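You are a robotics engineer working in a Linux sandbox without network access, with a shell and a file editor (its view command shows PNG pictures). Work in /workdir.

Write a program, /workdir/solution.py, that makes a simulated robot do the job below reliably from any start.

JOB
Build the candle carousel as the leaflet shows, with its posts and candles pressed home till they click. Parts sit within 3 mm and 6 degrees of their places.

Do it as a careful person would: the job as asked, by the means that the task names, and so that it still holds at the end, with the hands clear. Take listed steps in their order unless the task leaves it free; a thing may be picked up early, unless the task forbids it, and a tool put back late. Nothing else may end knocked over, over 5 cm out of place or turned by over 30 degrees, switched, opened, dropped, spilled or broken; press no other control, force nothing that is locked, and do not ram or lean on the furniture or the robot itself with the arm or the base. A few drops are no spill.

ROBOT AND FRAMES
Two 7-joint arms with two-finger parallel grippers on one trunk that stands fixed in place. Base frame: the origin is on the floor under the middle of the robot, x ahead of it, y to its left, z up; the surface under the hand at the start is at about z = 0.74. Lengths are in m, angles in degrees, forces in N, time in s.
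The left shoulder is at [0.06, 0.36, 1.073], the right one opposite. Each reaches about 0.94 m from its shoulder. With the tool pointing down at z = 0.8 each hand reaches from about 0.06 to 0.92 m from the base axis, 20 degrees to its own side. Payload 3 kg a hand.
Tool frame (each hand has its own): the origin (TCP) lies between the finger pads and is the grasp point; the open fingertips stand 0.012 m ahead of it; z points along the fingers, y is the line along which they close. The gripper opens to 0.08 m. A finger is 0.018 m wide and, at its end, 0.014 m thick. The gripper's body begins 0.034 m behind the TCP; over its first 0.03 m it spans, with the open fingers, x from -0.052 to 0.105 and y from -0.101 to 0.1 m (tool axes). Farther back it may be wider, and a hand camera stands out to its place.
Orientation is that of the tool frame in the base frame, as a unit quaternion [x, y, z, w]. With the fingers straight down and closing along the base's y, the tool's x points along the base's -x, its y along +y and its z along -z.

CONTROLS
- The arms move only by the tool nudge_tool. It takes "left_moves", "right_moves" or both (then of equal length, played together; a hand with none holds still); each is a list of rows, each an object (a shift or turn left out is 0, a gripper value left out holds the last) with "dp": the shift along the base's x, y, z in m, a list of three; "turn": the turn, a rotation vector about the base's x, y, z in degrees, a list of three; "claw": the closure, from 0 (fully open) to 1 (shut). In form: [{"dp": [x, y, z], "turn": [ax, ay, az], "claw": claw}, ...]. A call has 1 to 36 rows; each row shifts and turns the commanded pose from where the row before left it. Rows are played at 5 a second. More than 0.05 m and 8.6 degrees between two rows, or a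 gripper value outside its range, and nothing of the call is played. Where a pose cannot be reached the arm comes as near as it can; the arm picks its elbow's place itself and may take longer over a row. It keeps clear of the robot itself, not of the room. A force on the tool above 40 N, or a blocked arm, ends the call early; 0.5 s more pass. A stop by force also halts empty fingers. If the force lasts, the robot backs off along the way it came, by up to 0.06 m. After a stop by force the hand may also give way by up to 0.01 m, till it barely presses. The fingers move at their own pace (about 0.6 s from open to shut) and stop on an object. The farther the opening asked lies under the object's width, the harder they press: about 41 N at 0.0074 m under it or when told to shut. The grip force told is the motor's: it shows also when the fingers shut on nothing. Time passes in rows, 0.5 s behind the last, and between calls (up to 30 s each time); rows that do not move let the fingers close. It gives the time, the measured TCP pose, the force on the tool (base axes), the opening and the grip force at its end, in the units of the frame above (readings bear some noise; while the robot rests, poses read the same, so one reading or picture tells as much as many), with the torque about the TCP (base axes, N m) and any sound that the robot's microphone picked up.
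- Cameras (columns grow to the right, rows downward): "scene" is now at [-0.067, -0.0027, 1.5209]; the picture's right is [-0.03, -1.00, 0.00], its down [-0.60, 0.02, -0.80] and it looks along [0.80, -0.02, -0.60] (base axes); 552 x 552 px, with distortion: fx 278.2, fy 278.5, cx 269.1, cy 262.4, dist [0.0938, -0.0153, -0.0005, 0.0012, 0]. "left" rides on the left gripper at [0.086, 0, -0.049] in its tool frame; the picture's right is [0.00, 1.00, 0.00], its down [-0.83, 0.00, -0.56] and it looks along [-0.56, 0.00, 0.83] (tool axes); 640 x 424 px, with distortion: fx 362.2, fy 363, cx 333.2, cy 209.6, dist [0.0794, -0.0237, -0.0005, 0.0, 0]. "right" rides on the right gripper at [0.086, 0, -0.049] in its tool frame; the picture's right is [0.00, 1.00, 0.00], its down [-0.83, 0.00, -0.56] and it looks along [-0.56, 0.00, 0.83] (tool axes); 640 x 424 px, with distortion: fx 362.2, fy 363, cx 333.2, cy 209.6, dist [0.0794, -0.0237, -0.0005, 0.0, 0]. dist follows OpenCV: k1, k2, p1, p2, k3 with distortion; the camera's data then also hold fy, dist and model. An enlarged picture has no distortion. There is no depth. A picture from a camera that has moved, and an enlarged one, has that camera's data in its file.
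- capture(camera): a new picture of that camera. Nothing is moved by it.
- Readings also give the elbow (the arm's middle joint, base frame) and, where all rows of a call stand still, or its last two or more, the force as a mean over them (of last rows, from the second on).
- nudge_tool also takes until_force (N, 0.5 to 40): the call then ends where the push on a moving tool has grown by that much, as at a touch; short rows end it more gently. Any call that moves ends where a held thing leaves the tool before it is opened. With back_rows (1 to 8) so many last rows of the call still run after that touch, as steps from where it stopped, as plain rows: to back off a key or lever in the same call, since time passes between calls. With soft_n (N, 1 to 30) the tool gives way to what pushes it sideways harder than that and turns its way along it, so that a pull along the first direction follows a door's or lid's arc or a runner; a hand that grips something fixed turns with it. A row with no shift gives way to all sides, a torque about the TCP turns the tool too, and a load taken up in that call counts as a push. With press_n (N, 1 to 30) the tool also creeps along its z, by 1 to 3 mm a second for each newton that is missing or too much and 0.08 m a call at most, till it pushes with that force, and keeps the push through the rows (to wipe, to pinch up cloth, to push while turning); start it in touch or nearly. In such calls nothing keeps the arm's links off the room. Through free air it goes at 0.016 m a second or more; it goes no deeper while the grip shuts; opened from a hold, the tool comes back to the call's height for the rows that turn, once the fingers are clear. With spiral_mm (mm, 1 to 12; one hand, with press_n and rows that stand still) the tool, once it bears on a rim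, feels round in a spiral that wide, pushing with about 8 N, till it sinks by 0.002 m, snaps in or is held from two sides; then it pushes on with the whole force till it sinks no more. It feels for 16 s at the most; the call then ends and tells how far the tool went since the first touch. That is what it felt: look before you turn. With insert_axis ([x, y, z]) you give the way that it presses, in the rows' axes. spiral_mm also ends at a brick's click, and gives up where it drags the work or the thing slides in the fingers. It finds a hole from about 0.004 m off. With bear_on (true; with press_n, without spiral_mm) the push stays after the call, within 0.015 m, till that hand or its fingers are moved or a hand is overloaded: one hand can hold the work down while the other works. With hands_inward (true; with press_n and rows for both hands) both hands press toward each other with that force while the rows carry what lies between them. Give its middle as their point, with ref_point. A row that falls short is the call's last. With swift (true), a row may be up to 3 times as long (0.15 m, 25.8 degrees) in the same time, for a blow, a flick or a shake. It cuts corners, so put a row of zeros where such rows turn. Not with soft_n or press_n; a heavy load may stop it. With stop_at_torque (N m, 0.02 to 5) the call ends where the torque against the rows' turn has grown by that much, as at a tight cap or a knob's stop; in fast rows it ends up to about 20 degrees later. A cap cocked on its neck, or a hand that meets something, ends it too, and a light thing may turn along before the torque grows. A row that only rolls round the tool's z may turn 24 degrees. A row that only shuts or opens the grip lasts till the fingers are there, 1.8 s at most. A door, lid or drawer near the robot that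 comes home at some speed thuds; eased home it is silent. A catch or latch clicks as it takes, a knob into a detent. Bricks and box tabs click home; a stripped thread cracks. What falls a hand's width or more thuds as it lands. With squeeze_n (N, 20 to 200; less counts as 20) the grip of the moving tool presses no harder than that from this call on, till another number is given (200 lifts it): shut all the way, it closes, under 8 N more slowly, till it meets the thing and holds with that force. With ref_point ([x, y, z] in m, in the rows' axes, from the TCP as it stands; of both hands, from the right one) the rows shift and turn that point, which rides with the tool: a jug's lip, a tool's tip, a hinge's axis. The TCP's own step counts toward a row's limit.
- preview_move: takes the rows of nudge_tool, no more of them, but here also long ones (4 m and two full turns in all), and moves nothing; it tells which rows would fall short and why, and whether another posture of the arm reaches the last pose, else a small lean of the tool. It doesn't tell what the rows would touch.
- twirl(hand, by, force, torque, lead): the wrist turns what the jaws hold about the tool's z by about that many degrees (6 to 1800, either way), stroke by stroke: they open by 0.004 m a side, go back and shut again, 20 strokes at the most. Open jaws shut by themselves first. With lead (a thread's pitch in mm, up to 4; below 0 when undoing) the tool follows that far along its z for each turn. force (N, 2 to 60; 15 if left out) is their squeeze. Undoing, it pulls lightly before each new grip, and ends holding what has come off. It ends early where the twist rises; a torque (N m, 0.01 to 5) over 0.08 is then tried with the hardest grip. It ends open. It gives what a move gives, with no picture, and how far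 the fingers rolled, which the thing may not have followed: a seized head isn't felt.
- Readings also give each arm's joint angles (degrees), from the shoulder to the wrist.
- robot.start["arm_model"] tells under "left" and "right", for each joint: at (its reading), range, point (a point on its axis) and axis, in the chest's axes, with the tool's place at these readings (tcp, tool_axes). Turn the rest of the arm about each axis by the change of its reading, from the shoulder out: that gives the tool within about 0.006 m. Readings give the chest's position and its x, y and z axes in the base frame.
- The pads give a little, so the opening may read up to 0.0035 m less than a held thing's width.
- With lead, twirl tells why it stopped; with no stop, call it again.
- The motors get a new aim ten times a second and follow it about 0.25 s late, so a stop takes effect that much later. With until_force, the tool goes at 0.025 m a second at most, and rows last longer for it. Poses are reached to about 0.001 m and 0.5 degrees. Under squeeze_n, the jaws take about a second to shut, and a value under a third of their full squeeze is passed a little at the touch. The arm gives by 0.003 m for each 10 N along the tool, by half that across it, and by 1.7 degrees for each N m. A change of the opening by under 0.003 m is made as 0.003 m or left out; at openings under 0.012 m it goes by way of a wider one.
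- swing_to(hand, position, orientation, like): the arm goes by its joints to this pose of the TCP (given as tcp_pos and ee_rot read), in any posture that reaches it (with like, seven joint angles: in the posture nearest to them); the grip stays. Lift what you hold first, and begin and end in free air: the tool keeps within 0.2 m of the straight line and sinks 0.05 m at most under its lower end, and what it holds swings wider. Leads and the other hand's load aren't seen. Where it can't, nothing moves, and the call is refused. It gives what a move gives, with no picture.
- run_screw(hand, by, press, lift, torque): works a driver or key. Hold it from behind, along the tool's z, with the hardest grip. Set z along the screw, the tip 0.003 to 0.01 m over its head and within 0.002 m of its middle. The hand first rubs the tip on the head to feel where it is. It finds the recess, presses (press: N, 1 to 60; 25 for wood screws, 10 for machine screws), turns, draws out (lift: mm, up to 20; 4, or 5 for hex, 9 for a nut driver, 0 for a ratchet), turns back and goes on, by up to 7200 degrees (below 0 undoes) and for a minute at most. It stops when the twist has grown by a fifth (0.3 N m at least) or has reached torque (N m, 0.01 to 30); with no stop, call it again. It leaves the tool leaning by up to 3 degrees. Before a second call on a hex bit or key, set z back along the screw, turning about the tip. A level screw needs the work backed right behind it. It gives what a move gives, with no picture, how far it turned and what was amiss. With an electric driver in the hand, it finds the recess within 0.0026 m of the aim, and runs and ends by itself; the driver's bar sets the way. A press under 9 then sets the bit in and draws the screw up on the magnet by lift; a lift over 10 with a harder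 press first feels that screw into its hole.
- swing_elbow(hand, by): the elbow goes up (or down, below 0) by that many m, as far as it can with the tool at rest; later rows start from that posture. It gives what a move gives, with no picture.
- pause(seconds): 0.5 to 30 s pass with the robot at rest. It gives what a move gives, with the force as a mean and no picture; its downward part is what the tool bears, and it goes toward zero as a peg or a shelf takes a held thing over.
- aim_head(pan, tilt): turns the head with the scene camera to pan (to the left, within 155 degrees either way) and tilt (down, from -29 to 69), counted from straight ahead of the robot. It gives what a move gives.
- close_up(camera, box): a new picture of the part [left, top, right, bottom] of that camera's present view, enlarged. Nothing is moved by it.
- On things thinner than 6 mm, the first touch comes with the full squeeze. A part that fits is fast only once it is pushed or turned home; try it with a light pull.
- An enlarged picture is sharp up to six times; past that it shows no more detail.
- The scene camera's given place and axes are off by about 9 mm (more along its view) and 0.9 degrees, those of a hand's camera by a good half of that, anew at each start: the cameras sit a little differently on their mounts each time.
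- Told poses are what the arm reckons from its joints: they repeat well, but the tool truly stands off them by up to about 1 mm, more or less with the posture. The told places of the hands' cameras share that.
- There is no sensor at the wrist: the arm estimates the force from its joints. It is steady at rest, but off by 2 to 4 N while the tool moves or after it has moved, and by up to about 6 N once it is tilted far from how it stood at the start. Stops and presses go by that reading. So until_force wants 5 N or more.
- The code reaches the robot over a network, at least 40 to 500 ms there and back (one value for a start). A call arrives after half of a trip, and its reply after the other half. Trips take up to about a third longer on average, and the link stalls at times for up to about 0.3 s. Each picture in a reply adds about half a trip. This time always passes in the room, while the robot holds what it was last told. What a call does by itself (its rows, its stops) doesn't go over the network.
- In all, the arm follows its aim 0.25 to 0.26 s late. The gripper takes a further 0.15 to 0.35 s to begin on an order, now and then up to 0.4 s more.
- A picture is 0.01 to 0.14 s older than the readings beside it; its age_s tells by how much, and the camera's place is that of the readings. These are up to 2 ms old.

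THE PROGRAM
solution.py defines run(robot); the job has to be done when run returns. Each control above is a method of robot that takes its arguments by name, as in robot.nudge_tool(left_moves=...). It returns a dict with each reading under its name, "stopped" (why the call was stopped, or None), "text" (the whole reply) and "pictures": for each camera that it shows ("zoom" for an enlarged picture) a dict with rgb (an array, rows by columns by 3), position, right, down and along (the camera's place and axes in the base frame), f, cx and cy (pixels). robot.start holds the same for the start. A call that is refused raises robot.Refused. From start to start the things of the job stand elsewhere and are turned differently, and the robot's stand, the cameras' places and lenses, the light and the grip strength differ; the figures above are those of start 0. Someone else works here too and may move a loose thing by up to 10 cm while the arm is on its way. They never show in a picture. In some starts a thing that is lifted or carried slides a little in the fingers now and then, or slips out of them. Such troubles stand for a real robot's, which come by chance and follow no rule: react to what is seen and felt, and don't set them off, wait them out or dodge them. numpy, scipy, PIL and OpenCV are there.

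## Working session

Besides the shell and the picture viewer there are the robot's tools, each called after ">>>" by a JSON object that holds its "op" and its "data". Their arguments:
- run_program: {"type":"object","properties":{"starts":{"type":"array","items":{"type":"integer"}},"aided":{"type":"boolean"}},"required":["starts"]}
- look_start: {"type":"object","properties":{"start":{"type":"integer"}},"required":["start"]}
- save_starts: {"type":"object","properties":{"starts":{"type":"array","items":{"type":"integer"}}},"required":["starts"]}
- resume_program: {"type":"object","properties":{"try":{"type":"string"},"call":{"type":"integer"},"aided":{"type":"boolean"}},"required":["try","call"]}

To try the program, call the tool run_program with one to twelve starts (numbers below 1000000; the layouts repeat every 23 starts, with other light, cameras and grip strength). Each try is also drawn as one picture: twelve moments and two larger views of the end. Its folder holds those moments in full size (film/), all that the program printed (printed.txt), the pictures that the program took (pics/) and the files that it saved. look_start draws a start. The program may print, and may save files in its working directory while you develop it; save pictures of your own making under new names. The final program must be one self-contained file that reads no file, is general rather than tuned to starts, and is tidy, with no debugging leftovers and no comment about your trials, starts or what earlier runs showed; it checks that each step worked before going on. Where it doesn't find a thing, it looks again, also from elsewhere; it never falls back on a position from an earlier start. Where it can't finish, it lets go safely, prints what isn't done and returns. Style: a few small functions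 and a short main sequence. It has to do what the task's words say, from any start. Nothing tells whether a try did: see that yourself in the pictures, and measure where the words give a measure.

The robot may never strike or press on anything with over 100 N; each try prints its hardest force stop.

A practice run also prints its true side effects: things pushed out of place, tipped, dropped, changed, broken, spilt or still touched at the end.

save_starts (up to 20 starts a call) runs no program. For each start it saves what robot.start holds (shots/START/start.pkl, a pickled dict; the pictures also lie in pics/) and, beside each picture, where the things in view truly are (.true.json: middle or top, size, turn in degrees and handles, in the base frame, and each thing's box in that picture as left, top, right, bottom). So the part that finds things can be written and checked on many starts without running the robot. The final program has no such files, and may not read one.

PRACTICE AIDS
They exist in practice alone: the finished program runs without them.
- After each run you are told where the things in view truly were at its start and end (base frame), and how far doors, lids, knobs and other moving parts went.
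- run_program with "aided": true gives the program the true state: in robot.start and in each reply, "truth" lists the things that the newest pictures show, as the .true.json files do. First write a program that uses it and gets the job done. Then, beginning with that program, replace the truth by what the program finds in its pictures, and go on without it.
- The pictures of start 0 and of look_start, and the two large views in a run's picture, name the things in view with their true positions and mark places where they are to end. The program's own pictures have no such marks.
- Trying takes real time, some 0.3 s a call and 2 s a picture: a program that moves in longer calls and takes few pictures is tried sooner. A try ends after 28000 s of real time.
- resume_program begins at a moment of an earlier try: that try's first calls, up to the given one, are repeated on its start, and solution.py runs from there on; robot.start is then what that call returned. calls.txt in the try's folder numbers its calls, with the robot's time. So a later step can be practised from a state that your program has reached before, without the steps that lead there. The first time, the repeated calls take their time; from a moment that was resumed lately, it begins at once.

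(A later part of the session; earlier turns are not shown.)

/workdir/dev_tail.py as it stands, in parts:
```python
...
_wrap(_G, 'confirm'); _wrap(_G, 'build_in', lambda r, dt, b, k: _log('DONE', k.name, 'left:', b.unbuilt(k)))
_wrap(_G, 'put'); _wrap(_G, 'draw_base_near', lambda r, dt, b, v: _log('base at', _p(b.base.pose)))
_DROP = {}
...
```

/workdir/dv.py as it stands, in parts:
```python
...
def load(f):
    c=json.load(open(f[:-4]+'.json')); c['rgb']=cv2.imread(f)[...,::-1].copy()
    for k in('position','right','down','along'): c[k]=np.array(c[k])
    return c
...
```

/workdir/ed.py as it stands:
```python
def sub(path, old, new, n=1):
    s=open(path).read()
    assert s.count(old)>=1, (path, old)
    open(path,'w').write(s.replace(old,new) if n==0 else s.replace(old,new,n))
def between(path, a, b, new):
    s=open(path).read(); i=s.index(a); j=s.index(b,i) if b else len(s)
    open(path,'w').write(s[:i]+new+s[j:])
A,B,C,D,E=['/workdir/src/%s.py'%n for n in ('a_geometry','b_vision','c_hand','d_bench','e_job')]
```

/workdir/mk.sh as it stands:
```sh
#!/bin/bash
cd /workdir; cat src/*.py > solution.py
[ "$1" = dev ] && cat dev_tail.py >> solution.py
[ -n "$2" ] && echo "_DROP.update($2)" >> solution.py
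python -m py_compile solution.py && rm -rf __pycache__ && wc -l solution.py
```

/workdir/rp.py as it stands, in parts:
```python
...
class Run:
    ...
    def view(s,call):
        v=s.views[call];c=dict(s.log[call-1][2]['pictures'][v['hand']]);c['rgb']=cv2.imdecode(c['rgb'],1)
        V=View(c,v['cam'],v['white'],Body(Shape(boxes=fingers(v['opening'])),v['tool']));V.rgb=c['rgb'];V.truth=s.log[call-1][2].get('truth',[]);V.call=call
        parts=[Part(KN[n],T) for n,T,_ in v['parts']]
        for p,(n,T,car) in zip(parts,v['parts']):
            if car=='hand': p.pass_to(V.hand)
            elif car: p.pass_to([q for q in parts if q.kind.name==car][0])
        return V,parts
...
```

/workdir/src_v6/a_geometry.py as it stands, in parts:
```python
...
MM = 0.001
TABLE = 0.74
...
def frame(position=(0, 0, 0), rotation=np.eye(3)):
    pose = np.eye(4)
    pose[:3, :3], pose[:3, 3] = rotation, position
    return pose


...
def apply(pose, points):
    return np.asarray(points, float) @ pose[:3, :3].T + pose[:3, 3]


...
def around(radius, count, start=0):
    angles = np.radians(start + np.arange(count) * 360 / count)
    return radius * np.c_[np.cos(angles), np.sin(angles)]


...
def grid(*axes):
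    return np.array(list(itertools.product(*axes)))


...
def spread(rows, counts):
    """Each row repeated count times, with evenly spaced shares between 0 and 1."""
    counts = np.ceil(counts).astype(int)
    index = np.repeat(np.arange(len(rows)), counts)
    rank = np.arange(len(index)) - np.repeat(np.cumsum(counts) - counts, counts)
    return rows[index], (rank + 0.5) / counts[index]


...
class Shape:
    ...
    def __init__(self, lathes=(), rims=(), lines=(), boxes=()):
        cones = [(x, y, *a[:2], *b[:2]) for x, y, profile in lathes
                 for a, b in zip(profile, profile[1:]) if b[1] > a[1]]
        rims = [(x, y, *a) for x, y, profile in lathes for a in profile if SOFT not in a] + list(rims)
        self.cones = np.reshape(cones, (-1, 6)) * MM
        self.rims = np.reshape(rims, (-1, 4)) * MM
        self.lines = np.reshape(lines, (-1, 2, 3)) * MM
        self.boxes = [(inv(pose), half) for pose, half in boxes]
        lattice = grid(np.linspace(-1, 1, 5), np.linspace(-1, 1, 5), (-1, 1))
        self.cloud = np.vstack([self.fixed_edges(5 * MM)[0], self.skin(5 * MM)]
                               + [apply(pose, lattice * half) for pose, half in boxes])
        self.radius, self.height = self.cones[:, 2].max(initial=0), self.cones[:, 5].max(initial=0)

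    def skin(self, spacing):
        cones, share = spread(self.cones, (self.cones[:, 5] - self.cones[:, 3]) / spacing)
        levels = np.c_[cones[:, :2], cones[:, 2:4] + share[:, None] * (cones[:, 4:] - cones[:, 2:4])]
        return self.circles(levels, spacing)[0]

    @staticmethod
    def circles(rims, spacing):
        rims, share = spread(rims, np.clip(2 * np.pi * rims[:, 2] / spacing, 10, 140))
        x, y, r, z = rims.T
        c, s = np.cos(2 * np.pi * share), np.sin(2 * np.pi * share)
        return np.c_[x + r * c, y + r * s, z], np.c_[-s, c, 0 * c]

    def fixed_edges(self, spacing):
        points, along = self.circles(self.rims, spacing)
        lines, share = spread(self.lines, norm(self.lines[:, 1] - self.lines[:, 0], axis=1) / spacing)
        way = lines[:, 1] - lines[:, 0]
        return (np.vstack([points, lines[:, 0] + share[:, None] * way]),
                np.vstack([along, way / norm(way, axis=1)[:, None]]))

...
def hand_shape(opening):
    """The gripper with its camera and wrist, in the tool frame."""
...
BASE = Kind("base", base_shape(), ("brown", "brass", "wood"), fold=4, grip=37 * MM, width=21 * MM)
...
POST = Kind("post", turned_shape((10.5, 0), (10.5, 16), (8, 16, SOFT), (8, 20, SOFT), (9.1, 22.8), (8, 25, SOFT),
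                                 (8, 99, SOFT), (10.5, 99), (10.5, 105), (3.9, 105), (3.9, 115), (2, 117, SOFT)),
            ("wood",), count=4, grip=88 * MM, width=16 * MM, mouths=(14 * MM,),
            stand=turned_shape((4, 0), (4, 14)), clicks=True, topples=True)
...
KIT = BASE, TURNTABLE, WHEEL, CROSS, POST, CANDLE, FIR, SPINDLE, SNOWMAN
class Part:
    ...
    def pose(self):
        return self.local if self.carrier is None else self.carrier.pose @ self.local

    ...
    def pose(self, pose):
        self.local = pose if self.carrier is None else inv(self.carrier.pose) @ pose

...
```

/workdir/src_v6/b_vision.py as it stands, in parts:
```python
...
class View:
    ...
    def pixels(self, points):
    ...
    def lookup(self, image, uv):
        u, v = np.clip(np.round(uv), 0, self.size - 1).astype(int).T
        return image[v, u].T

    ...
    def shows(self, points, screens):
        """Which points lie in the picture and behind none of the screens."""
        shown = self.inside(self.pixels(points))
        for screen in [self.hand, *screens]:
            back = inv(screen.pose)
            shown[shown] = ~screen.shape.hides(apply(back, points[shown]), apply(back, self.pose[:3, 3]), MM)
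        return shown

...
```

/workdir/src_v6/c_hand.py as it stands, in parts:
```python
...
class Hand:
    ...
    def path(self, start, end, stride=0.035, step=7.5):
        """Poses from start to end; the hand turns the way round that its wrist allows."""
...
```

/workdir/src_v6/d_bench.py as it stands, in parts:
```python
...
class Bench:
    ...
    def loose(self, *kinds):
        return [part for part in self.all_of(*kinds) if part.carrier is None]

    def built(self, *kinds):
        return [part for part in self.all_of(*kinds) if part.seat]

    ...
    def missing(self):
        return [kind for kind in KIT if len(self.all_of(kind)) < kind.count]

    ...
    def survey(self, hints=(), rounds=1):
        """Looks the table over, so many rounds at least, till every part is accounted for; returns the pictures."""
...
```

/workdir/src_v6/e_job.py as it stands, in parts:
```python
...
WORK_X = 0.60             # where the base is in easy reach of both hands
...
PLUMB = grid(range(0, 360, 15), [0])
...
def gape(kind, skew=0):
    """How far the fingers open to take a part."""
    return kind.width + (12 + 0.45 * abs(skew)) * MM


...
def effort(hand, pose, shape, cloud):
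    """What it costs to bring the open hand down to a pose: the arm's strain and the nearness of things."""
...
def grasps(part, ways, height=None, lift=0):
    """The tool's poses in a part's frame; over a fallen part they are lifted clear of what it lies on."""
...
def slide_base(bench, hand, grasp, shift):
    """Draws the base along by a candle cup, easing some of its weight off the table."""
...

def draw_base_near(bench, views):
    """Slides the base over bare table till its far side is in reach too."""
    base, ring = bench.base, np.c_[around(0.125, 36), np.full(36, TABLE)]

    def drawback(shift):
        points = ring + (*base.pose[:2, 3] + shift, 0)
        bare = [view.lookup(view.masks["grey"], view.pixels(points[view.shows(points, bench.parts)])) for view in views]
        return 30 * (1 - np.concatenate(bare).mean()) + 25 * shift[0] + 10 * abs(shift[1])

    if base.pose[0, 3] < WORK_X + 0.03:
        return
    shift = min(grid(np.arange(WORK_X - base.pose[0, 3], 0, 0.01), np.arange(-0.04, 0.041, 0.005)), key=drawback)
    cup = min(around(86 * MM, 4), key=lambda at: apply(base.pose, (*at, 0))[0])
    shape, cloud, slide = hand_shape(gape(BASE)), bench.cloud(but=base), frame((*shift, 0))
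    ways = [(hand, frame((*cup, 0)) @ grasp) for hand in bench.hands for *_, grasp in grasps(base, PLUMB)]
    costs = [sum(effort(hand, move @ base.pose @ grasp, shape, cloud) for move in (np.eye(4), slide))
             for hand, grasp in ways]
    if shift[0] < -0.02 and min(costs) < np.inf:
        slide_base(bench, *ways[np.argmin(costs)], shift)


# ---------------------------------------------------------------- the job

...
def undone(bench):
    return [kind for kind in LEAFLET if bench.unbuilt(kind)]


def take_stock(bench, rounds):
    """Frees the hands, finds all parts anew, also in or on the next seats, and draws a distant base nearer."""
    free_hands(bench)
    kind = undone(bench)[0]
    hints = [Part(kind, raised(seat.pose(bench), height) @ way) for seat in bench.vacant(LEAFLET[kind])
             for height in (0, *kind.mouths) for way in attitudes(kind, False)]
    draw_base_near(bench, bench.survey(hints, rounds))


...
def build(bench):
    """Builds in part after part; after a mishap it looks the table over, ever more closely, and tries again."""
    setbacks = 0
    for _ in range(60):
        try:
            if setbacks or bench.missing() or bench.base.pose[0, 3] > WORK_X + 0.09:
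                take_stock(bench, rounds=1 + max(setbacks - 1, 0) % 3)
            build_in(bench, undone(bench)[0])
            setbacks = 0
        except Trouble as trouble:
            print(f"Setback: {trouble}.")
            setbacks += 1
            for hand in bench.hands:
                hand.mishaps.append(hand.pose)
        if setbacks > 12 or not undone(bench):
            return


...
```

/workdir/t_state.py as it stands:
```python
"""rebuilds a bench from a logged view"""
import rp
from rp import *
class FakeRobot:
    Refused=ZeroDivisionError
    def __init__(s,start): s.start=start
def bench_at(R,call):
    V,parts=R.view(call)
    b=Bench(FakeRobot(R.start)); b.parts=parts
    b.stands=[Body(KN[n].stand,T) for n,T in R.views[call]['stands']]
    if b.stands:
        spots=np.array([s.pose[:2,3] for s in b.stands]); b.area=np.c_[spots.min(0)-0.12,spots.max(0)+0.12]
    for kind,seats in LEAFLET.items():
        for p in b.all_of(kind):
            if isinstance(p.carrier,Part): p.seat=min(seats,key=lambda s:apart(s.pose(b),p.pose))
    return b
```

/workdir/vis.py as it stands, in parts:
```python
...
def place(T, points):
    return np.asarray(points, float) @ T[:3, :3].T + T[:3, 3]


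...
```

```bash
cd /workdir; ls runs/040_start15/pics | grep png | tr '\n' ' ' | cut -c1-1500; echo; sed -n 150,260p runs/040_start15/calls.txt | cut -c1-200 | head -60
```

```text
000_left.png 000_right.png 000_scene.png 010_left.png 020_right.png 031_left.png 034_left.png 038_left.png 041_left.png 045_left.png 048_left.png 059_right.png 062_right.png 066_right.png 069_right.png 073_right.png 076_right.png 087_left.png 091_left.png 101_right.png 105_right.png 111_right.png 123_right.png 134_left.png 142_left.png 146_left.png 152_left.png 160_left.png 168_left.png 171_left.png 178_left.png 190_right.png 201_left.png 205_left.png 214_right.png 218_right.png 225_right.png 236_left.png 240_left.png 249_right.png 253_right.png 262_left.png 266_left.png 274_right.png 279_right.png 286_right.png 296_left.png 301_left.png 309_right.png 313_right.png 322_left.png 326_left.png 334_right.png 338_right.png 348_left.png 352_left.png 362_right.png 366_right.png 377_left.png 384_left.png 388_left.png 397_right.png 401_right.png 408_right.png 418_left.png 422_left.png 431_right.png 435_right.png 443_left.png 447_left.png 455_right.png 460_right.png 470_left.png 478_left.png 482_left.png 490_right.png 494_right.png 502_left.png 507_left.png 515_right.png 519_right.png 528_left.png 532_left.png 542_right.png 546_right.png 552_right.png 563_left.png 567_left.png 575_right.png 579_right.png 590_left.png 597_left.png 601_left.png 609_right.png 613_right.png 622_left.png 626_left.png 634_right.png 638_right.png 649_left.png 656_left.png 660_left.png 668_right.png 672_right.png 680_left.png 684_left.png 693_right.png 697_right.png 706_left.png 710_left.png 719_right.png 723_

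150 275.3 s capture
151 289.1 s nudge_tool
152 293.9 s nudge_tool
153 294.8 s swing_to
154 295.5 s nudge_tool
155 295.6 s preview_move
156 296.4 s nudge_tool
157 302.4 s nudge_tool
158 308.5 s nudge_tool
159 309.5 s nudge_tool
160 309.6 s capture
161 311.3 s nudge_tool
162 313.6 s nudge_tool
163 316.0 s nudge_tool
164 321.5 s nudge_tool
165 322.3 s swing_to
166 323.1 s nudge_tool
167 326.9 s nudge_tool
168 327.7 s nudge_tool
169 328.7 s nudge_tool
170 328.7 s capture
171 330.8 s nudge_tool
172 331.6 s nudge_tool
173 332.6 s nudge_tool
174 332.7 s capture
175 333.5 s nudge_tool
176 336.1 s nudge_tool
177 336.9 s swing_to
178 337.7 s nudge_tool
179 342.5 s nudge_tool
180 344.1 s nudge_tool
181 345.0 s nudge_tool
182 345.1 s capture
183 347.2 s nudge_tool
184 348.0 s nudge_tool
185 349.0 s nudge_tool
186 349.1 s capture
187 363.7 s preview_move
188 364.9 s nudge_tool
189 368.4 s nudge_tool
190 373.8 s nudge_tool
191 374.8 s nudge_tool
192 374.9 s capture
193 376.6 s nudge_tool
194 378.9 s nudge_tool
195 381.2 s nudge_tool
196 386.5 s nudge_tool
197 387.5 s swing_to
198 388.3 s nudge_tool
199 392.1 s nudge_tool
200 392.9 s nudge_tool
201 393.9 s nudge_tool
202 394.0 s capture
203 396.8 s nudge_tool
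204 398.4 s nudge_tool
205 399.3 s nudge_tool
206 399.4 s capture
207 400.3 s nudge_tool
208 402.9 s nudge_tool
209 403.7 s swing_to
```

View /workdir/runs/040_start15/film.png

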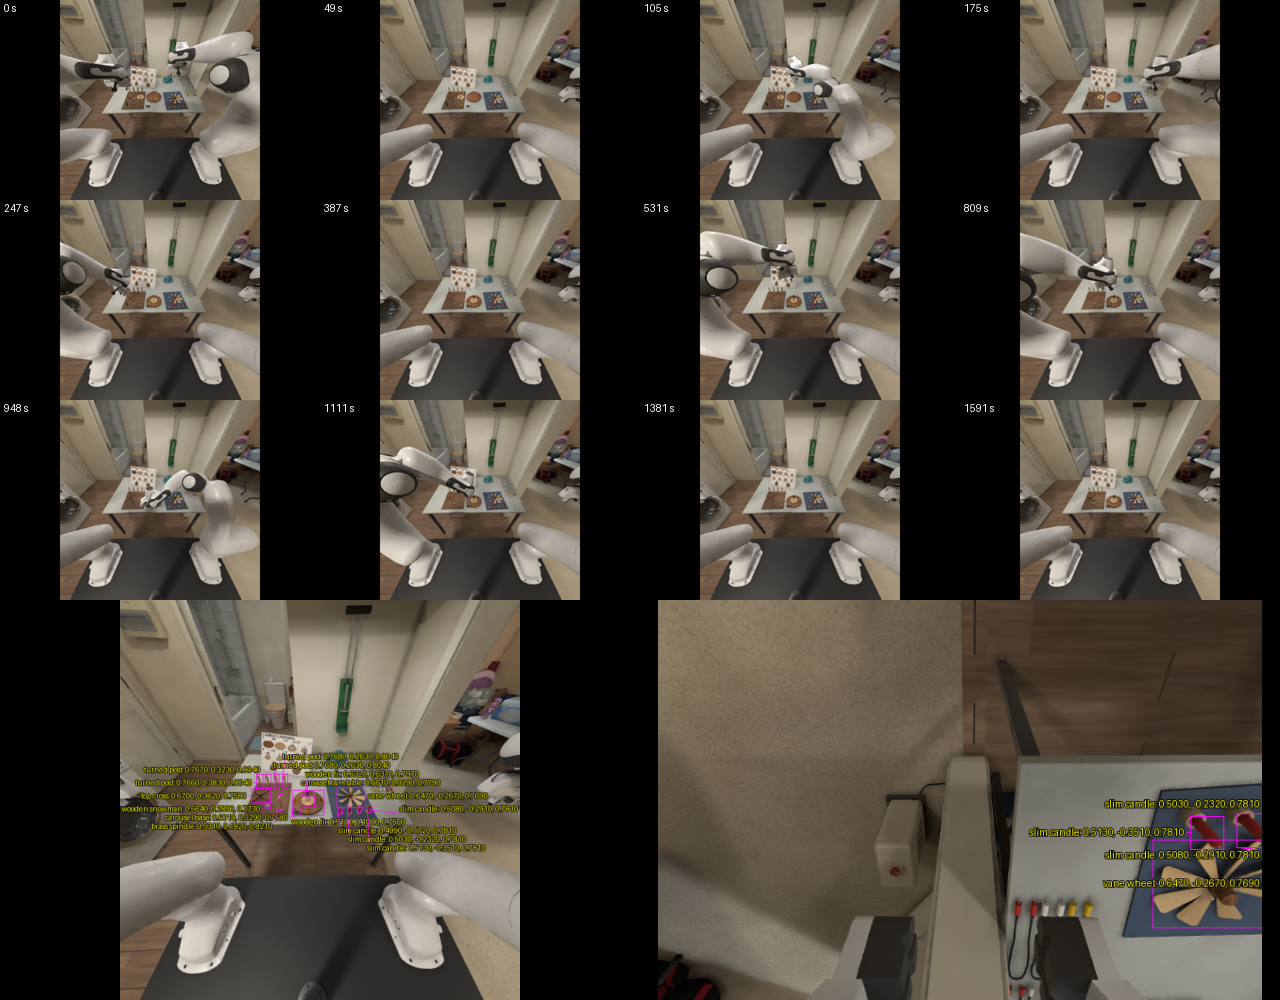

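```bash
cd /workdir; python - <<'EOF'
import cv2,numpy as np
d='runs/040_start15/pics/'
ims=[cv2.imread(d+n)[::-1,::-1] for n in ('087_left.png','123_right.png','190_right.png','225_right.png','377_left.png','408_right.png')]
cv2.imwrite('/tmp/m.png',np.vstack([np.hstack(ims[i:i+2]) for i in (0,2,4)]))
EOF
```

```text
(no output)
```

View /tmp/m.png

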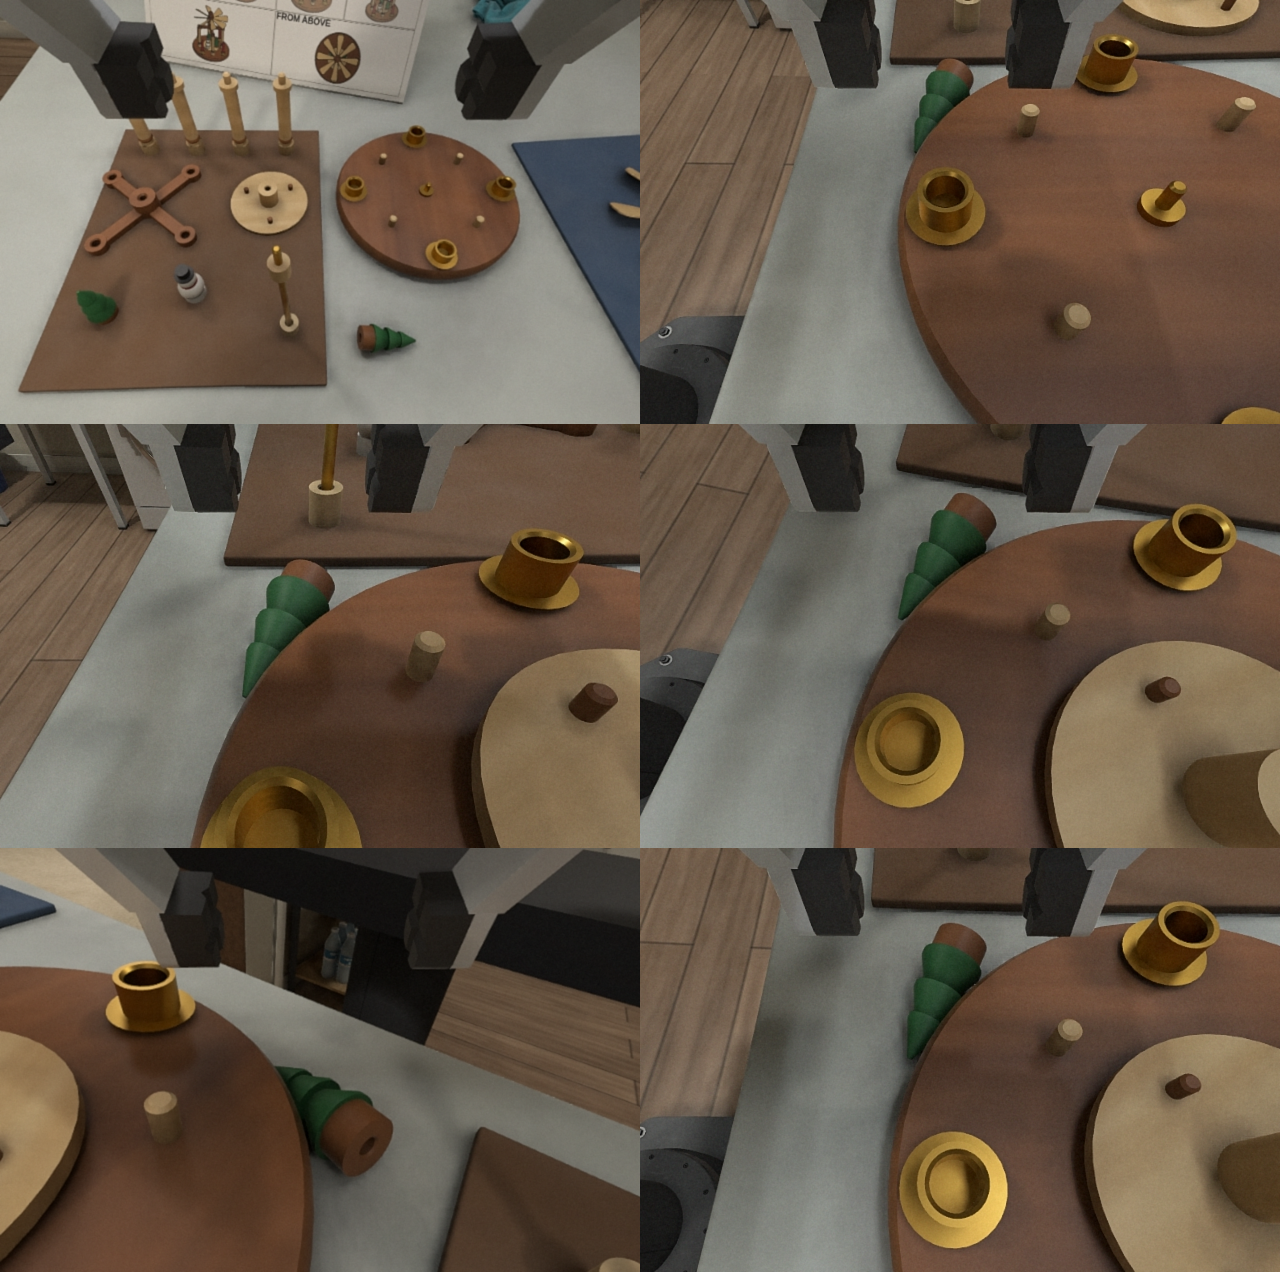

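```bash
cd /workdir; python - <<'EOF'
import cv2,numpy as np,glob,json,os
d='runs/040_start17/pics/'
fs=sorted(glob.glob(d+'*.png'),key=lambda f:int(os.path.basename(f).split('_')[0]))
out=[]
for f in fs:
    j=json.load(open(f[:-4]+'.json')); n=int(os.path.basename(f).split('_')[0])
    if 330<n<520: out.append((os.path.basename(f),np.round(j.get('position',[0]),3).tolist()))
for o in out: print(o)
print(list(j))
EOF
sed -n 315,400p runs/040_start17/calls.txt | tr '\n' ';'
```

```text
('339_left.png', [0.75, 0.327, 0.926])
('347_left.png', [0.578, 0.008, 1.008])
('353_left.png', [0.465, 0.08, 1.048])
('355_right.png', [0.545, -0.199, 1.077])
('362_left.png', [0.612, 0.04, 1.041])
('366_left.png', [0.614, 0.041, 0.922])
('379_left.png', [0.726, 0.225, 0.926])
('386_left.png', [0.701, 0.143, 0.969])
('390_left.png', [0.699, 0.143, 0.902])
('406_left.png', [0.644, 0.42, 0.878])
('414_left.png', [0.607, 0.095, 0.993])
('417_left.png', [0.608, 0.095, 0.958])
('423_left.png', [0.606, 0.096, 0.994])
('429_left.png', [0.538, 0.27, 0.984])
('440_left.png', [0.414, 0.151, 1.097])
('445_left.png', [0.415, 0.37, 1.099])
('453_right.png', [0.414, -0.13, 1.098])
('457_right.png', [0.415, -0.35, 1.097])
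('466_left.png', [0.514, 0.013, 1.162])
('470_left.png', [0.526, 0.463, 1.142])
('478_right.png', [0.515, 0.007, 1.162])
('482_right.png', [0.527, -0.444, 1.142])
('491_left.png', [0.415, 0.151, 1.098])
('495_left.png', [0.414, 0.37, 1.098])
('503_right.png', [0.415, -0.13, 1.098])
('507_right.png', [0.415, -0.35, 1.098])
('516_left.png', [0.514, 0.014, 1.163])
['position', 'right', 'down', 'along', 'f', 'cx', 'cy', 'fy', 'dist', 'model', 'age_s']
315 522.8 s capture;316 523.8 s nudge_tool;317 523.8 s capture;318 526.7 s nudge_tool;319 531.1 s nudge_tool;320 531.9 s swing_to;321 532.6 s nudge_tool;322 534.8 s nudge_tool;323 535.8 s nudge_tool;324 535.8 s capture;325 541.5 s nudge_tool;326 542.4 s nudge_tool;327 542.5 s capture;328 543.6 s nudge_tool;329 545.9 s nudge_tool;330 546.6 s nudge_tool;331 547.6 s nudge_tool;332 549.0 s nudge_tool;333 550.0 s nudge_tool;334 550.5 s preview_move;335 551.2 s nudge_tool;336 552.1 s nudge_tool;337 554.5 s nudge_tool;338 556.6 s nudge_tool;339 557.6 s nudge_tool;340 557.7 s capture;341 558.5 s nudge_tool;342 561.1 s nudge_tool;343 562.2 s nudge_tool;344 563.5 s nudge_tool;345 567.0 s nudge_tool;346 567.9 s nudge_tool;347 568.0 s capture;348 571.7 s nudge_tool;349 572.6 s nudge_tool;350 572.7 s capture;351 573.9 s nudge_tool;352 576.3 s nudge_tool;353 577.0 s nudge_tool;354 577.8 s nudge_tool;355 578.5 s nudge_tool;356 579.3 s nudge_tool;357 580.0 s nudge_tool;358 581.2 s nudge_tool;359 582.2 s nudge_tool;360 582.6 s preview_move;361 583.8 s nudge_tool;362 584.5 s nudge_tool;363 587.3 s nudge_tool;364 592.0 s nudge_tool;365 593.0 s nudge_tool;366 593.1 s capture;367 594.0 s nudge_tool;368 596.5 s nudge_tool;369 597.7 s nudge_tool;370 599.3 s nudge_tool;371 602.0 s nudge_tool;372 603.0 s nudge_tool;373 603.0 s capture;374 605.6 s nudge_tool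;375 606.6 s nudge_tool;376 606.6 s capture;377 608.0 s nudge_tool;378 609.9 s nudge_tool;379 611.3 s nudge_tool;380 612.3 s nudge_tool;381 613.2 s nudge_tool;382 613.3 s capture;383 615.0 s preview_move;384 616.2 s nudge_tool;385 617.9 s nudge_tool;386 618.7 s nudge_tool;387 619.6 s nudge_tool;388 619.7 s capture;389 620.5 s nudge_tool;390 623.1 s nudge_tool;391 624.1 s nudge_tool;392 625.7 s nudge_tool;393 627.0 s nudge_tool;394 628.2 s nudge_tool;395 629.1 s nudge_tool;396 631.8 s nudge_tool;397 632.6 s nudge_tool;398 633.5 s nudge_tool;399 633.6 s capture;400 635.6 s nudge_tool;
```

```bash
cd /workdir; python - <<'EOF'
import cv2,numpy as np
d='runs/040_start17/pics/'
ims=[cv2.imread(d+n)[::-1,::-1] for n in ('423_left.png','429_left.png','440_left.png','453_right.png','466_left.png','478_right.png')]
cv2.imwrite('/tmp/m.png',np.vstack([np.hstack(ims[i:i+2]) for i in (0,2,4)]))
EOF
sed -n 398,425p runs/040_start17/calls.txt | tr '\n' ';'
```

```text
398 633.5 s nudge_tool;399 633.6 s capture;400 635.6 s nudge_tool;401 636.3 s nudge_tool;402 637.3 s nudge_tool;403 637.4 s capture;404 638.2 s nudge_tool;405 640.9 s nudge_tool;406 641.9 s swing_to;407 642.6 s nudge_tool;408 647.4 s nudge_tool;409 648.9 s nudge_tool;410 649.8 s nudge_tool;411 649.9 s capture;412 651.9 s nudge_tool;413 652.6 s nudge_tool;414 653.6 s nudge_tool;415 653.6 s capture;416 684.4 s nudge_tool;417 687.9 s nudge_tool;418 688.8 s swing_to;419 690.3 s nudge_tool;420 694.9 s nudge_tool;421 695.6 s nudge_tool;422 696.6 s nudge_tool;423 696.7 s capture;424 699.5 s nudge_tool;425 700.2 s nudge_tool;
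```

View /tmp/m.png

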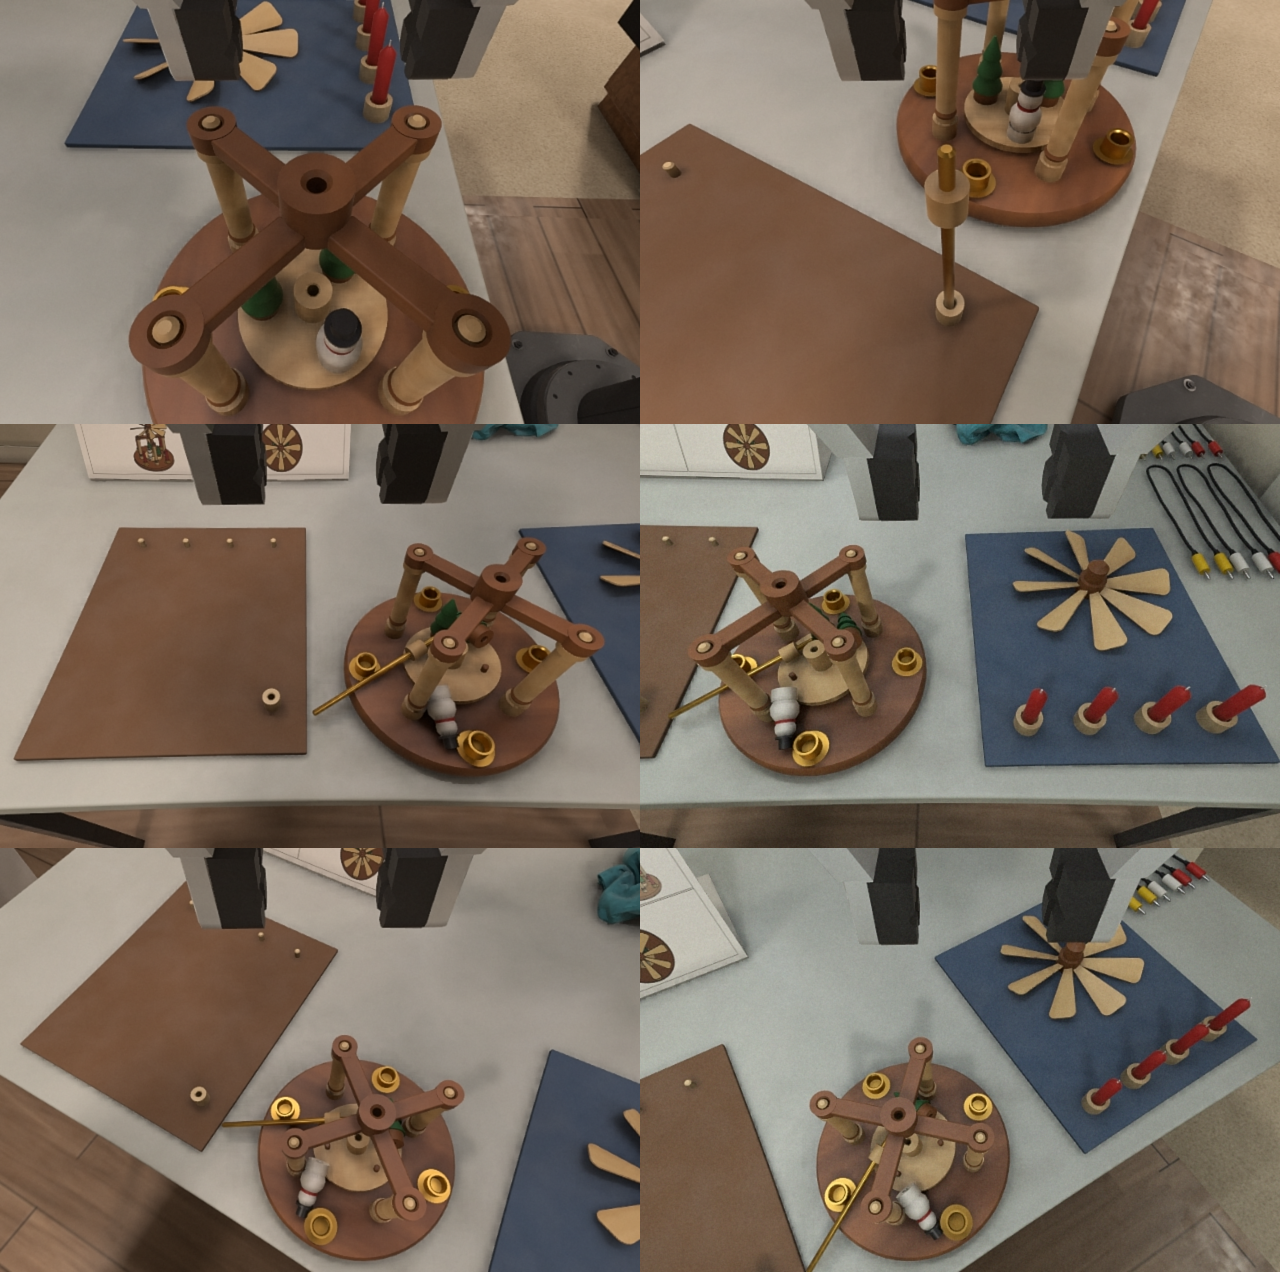

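```bash
cd /workdir; cat > /tmp/e4.py <<'EOF'
from ed import *
sub(A, '''np.vstack([self.fixed_edges(5 * MM)[0], self.skin(5 * MM)]
''', '''np.vstack([self.fixed_edges(5 * MM)[0], self.skin(5 * MM), self.core(8 * MM)]
''')
sub(A, '''    @staticmethod
    def circles(''', '''    def core(self, spacing):
        """Points halfway up inside its wide discs."""
        discs, share = spread(self.rims, self.rims[:, 2] // 0.02 * 2)
        x, y, r, z = discs.T
        return self.circles(np.c_[x, y, r * share, z / 2], spacing)[0]

    @staticmethod
    def circles(''')
between(E, 'def draw_base_near(', '''# ---------------------------------------------------------------- the job''', '''def crowding(bench, shift):
    """How deep loose parts reach into the room that the base needs at the end of a shift, or halfway there."""
    stations, depths = bench.base.pose[:2, 3] + [shift, shift / 2], [0]
    for part in bench.loose(*KIT[1:]):
        points = apply(part.pose, part.shape.cloud[::3])
        gaps = cdist(stations, points[points[:, 2] < TABLE + 0.016, :2]).min(1, initial=1) + (0, 0.012)
        depths.append((0.137 if part.fallen else 0.12) - gaps.min())
    return max(depths)


def arrange_base(bench, views):
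    """Slides the base over bare table till its far side is in reach and no loose part lies against it."""
    base, ring = bench.base, np.c_[around(0.125, 36), np.full(36, TABLE)]
    beyond = base.pose[0, 3] - WORK_X

    def drawback(shift):
        points = ring + (*base.pose[:2, 3] + shift, 0)
        bare = [view.lookup(view.masks["grey"], view.pixels(points[view.shows(points, bench.parts)])) for view in views]
        return (30 * (1 - np.concatenate(bare).mean()) + 300 * crowding(bench, shift)
                + 25 * abs(beyond + shift[0]) + 10 * abs(shift[1]))

    if beyond < 0.03 and crowding(bench, np.zeros(2)) < 0.014:
        return
    shift = min(grid(np.arange(-beyond, 0.045, 0.01), np.arange(-0.04, 0.041, 0.005)), key=drawback)
    cup = min(around(86 * MM, 4), key=lambda at: apply(base.pose, (*at, 0))[0])
    shape, cloud, slide = hand_shape(gape(BASE)), bench.cloud(but=base), frame((*shift, 0))
    ways = [(hand, frame((*cup, 0)) @ grasp) for hand in bench.hands for *_, grasp in grasps(base, PLUMB)]
    costs = [sum(effort(hand, move @ base.pose @ grasp, shape, cloud) for move in (np.eye(4), slide))
             for hand, grasp in ways]
    if drawback(shift) < drawback(np.zeros(2)) - 0.6 and norm(shift) > 0.015 and min(costs) < np.inf:
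        slide_base(bench, *ways[np.argmin(costs)], shift)


''')
sub(E, 'draw_base_near(bench, bench.survey(hints, rounds))', 'arrange_base(bench, bench.survey(hints, rounds))')
sub(E, 'also in or on the next seats, and draws a distant base nearer."""', 'also in or on the next seats, and puts the base in a handy place."""')
sub(E, '''def take_stock(''', '''def too_far(bench):
    """Whether the base should come nearer; that matters most when the posts are about to go in."""
    posts_next = undone(bench)[0] is POST and not bench.built(POST)
    return bench.base.pose[0, 3] > WORK_X + (0.03 if posts_next else 0.09)


def take_stock(''')
sub(E, 'bench.missing() or bench.base.pose[0, 3] > WORK_X + 0.09:', 'bench.missing() or too_far(bench):')
sub('/workdir/dev_tail.py', "'draw_base_near'", "'arrange_base'")
EOF
python /tmp/e4.py; ./mk.sh; cat > /tmp/c5.py <<'EOF'
import t_state, rp
from t_state import *
import sys
rp.slide_base=lambda b,h,g,s: OUT.append((h.name,s*1e3))
for d in sorted(glob.glob('runs/03[59]*/log.pkl'),reverse=True):
    name=d.split('/')[1]; R=Run(name); calls=sorted(R.views)
    k=next(i for i,c in enumerate(calls) if len(R.views[c]['parts'])>10)
    views=[R.view(c)[0] for c in calls[k-4:k]]; b=bench_at(R,calls[k]); OUT=[]
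    t=time.time(); arrange_base(b,views); t=time.time()-t
    later=[T for n,T,_ in R.views[calls[k+3]]['parts'] if n=='base'][0]
    print(name,b.base.pose[:2,3]*1e3,'new',OUT,'old',(later-b.base.pose)[:2,3]*1e3,'%.1fs'%t,flush=True)
EOF
timeout 570 python /tmp/c5.py
```

```text
1454 solution.py
039_start149 [722.3  34.3] new [('left', array([-62.3,  -5. ]))] old [-62.5  -4.8] 2.6s
039_start147 [702.4 112.1] new [('right', array([-92.4,  -0. ]))] old [-93.3   1.6] 2.3s
039_start145 [708.1   0.4] new [('left', array([-108.1,   -0. ]))] old [-104.4   -9.4] 2.4s
039_start144 [736.1  -2.2] new [('right', array([-76.1,  -0. ]))] old [-74.4   0.4] 2.9s
039_start143 [670.2  64.5] new [('right', array([-70.2,  -0. ]))] old [-69.7  -0.6] 1.9s
039_start141 [658.6 -42.7] new [('left', array([-58.6,   5. ]))] old [-59.4   5.2] 1.7s
039_start140 [720.5 -35.1] new [('left', array([-110.5,   -0. ]))] old [-109.4    1.2] 2.6s
039_start139 [769.6  15. ] new [('left', array([-109.6,   -0. ]))] old [-108.5    0.4] 3.4s
039_start138 [655.6  23.3] new [('right', array([-45.6,  -0. ]))] old [-43.9   1.1] 1.8s
035_start99 [708.7  -0.3] new [('left', array([-108.7,   -0. ]))] old [-106.4   -5.5] 2.4s
035_start98 [737.4  -2.2] new [('right', array([-77.4,  -0. ]))] old [-76.8   0.2] 2.8s
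035_start97 [669.8  63.9] new [('right', array([-69.8,  -0. ]))] old [-69.   -0.9] 1.8s
035_start96 [691.2 112.8] new [('right', array([-91.2,  -0. ]))] old [-91.6  -0. ] 2.0s
035_start95 [659.4 -42.4] new [('left', array([-59.4,   5. ]))] old [-57.6   3.8] 1.6s
035_start94 [719.1 -36.4] new [('left', array([-109.1,   -0. ]))] old [-106.1   -0.6] 2.4s
035_start93 [770.3  13.1] new [('left', array([-110.3,   -0. ]))] old [-108.5    0.1] 3.0s
035_start92 [656.7  24.3] new [('right', array([-46.7,  -0. ]))] old [-46.1   0.5] 1.6s
035_start103 [722.6  33.2] new [('left', array([-62.6,  -5. ]))] old [-61.6  -3.2] 2.4s
035_start102 [679.9  59.1] new [('right', array([-79.9,  -0. ]))] old [-79.8   1.7] 1.9s
035_start101 [702.3 112.1] new [('right', array([-92.3,  -0. ]))] old [-90.3   2.6] 2.3s
035_start100 [782.6  58.7] new [('left', array([-122.6,   -0. ]))] old [ 0.1 -1.9] 3.5s
```

```bash
cd /workdir; ./mk.sh dev
```

```text
1548 solution.py
```

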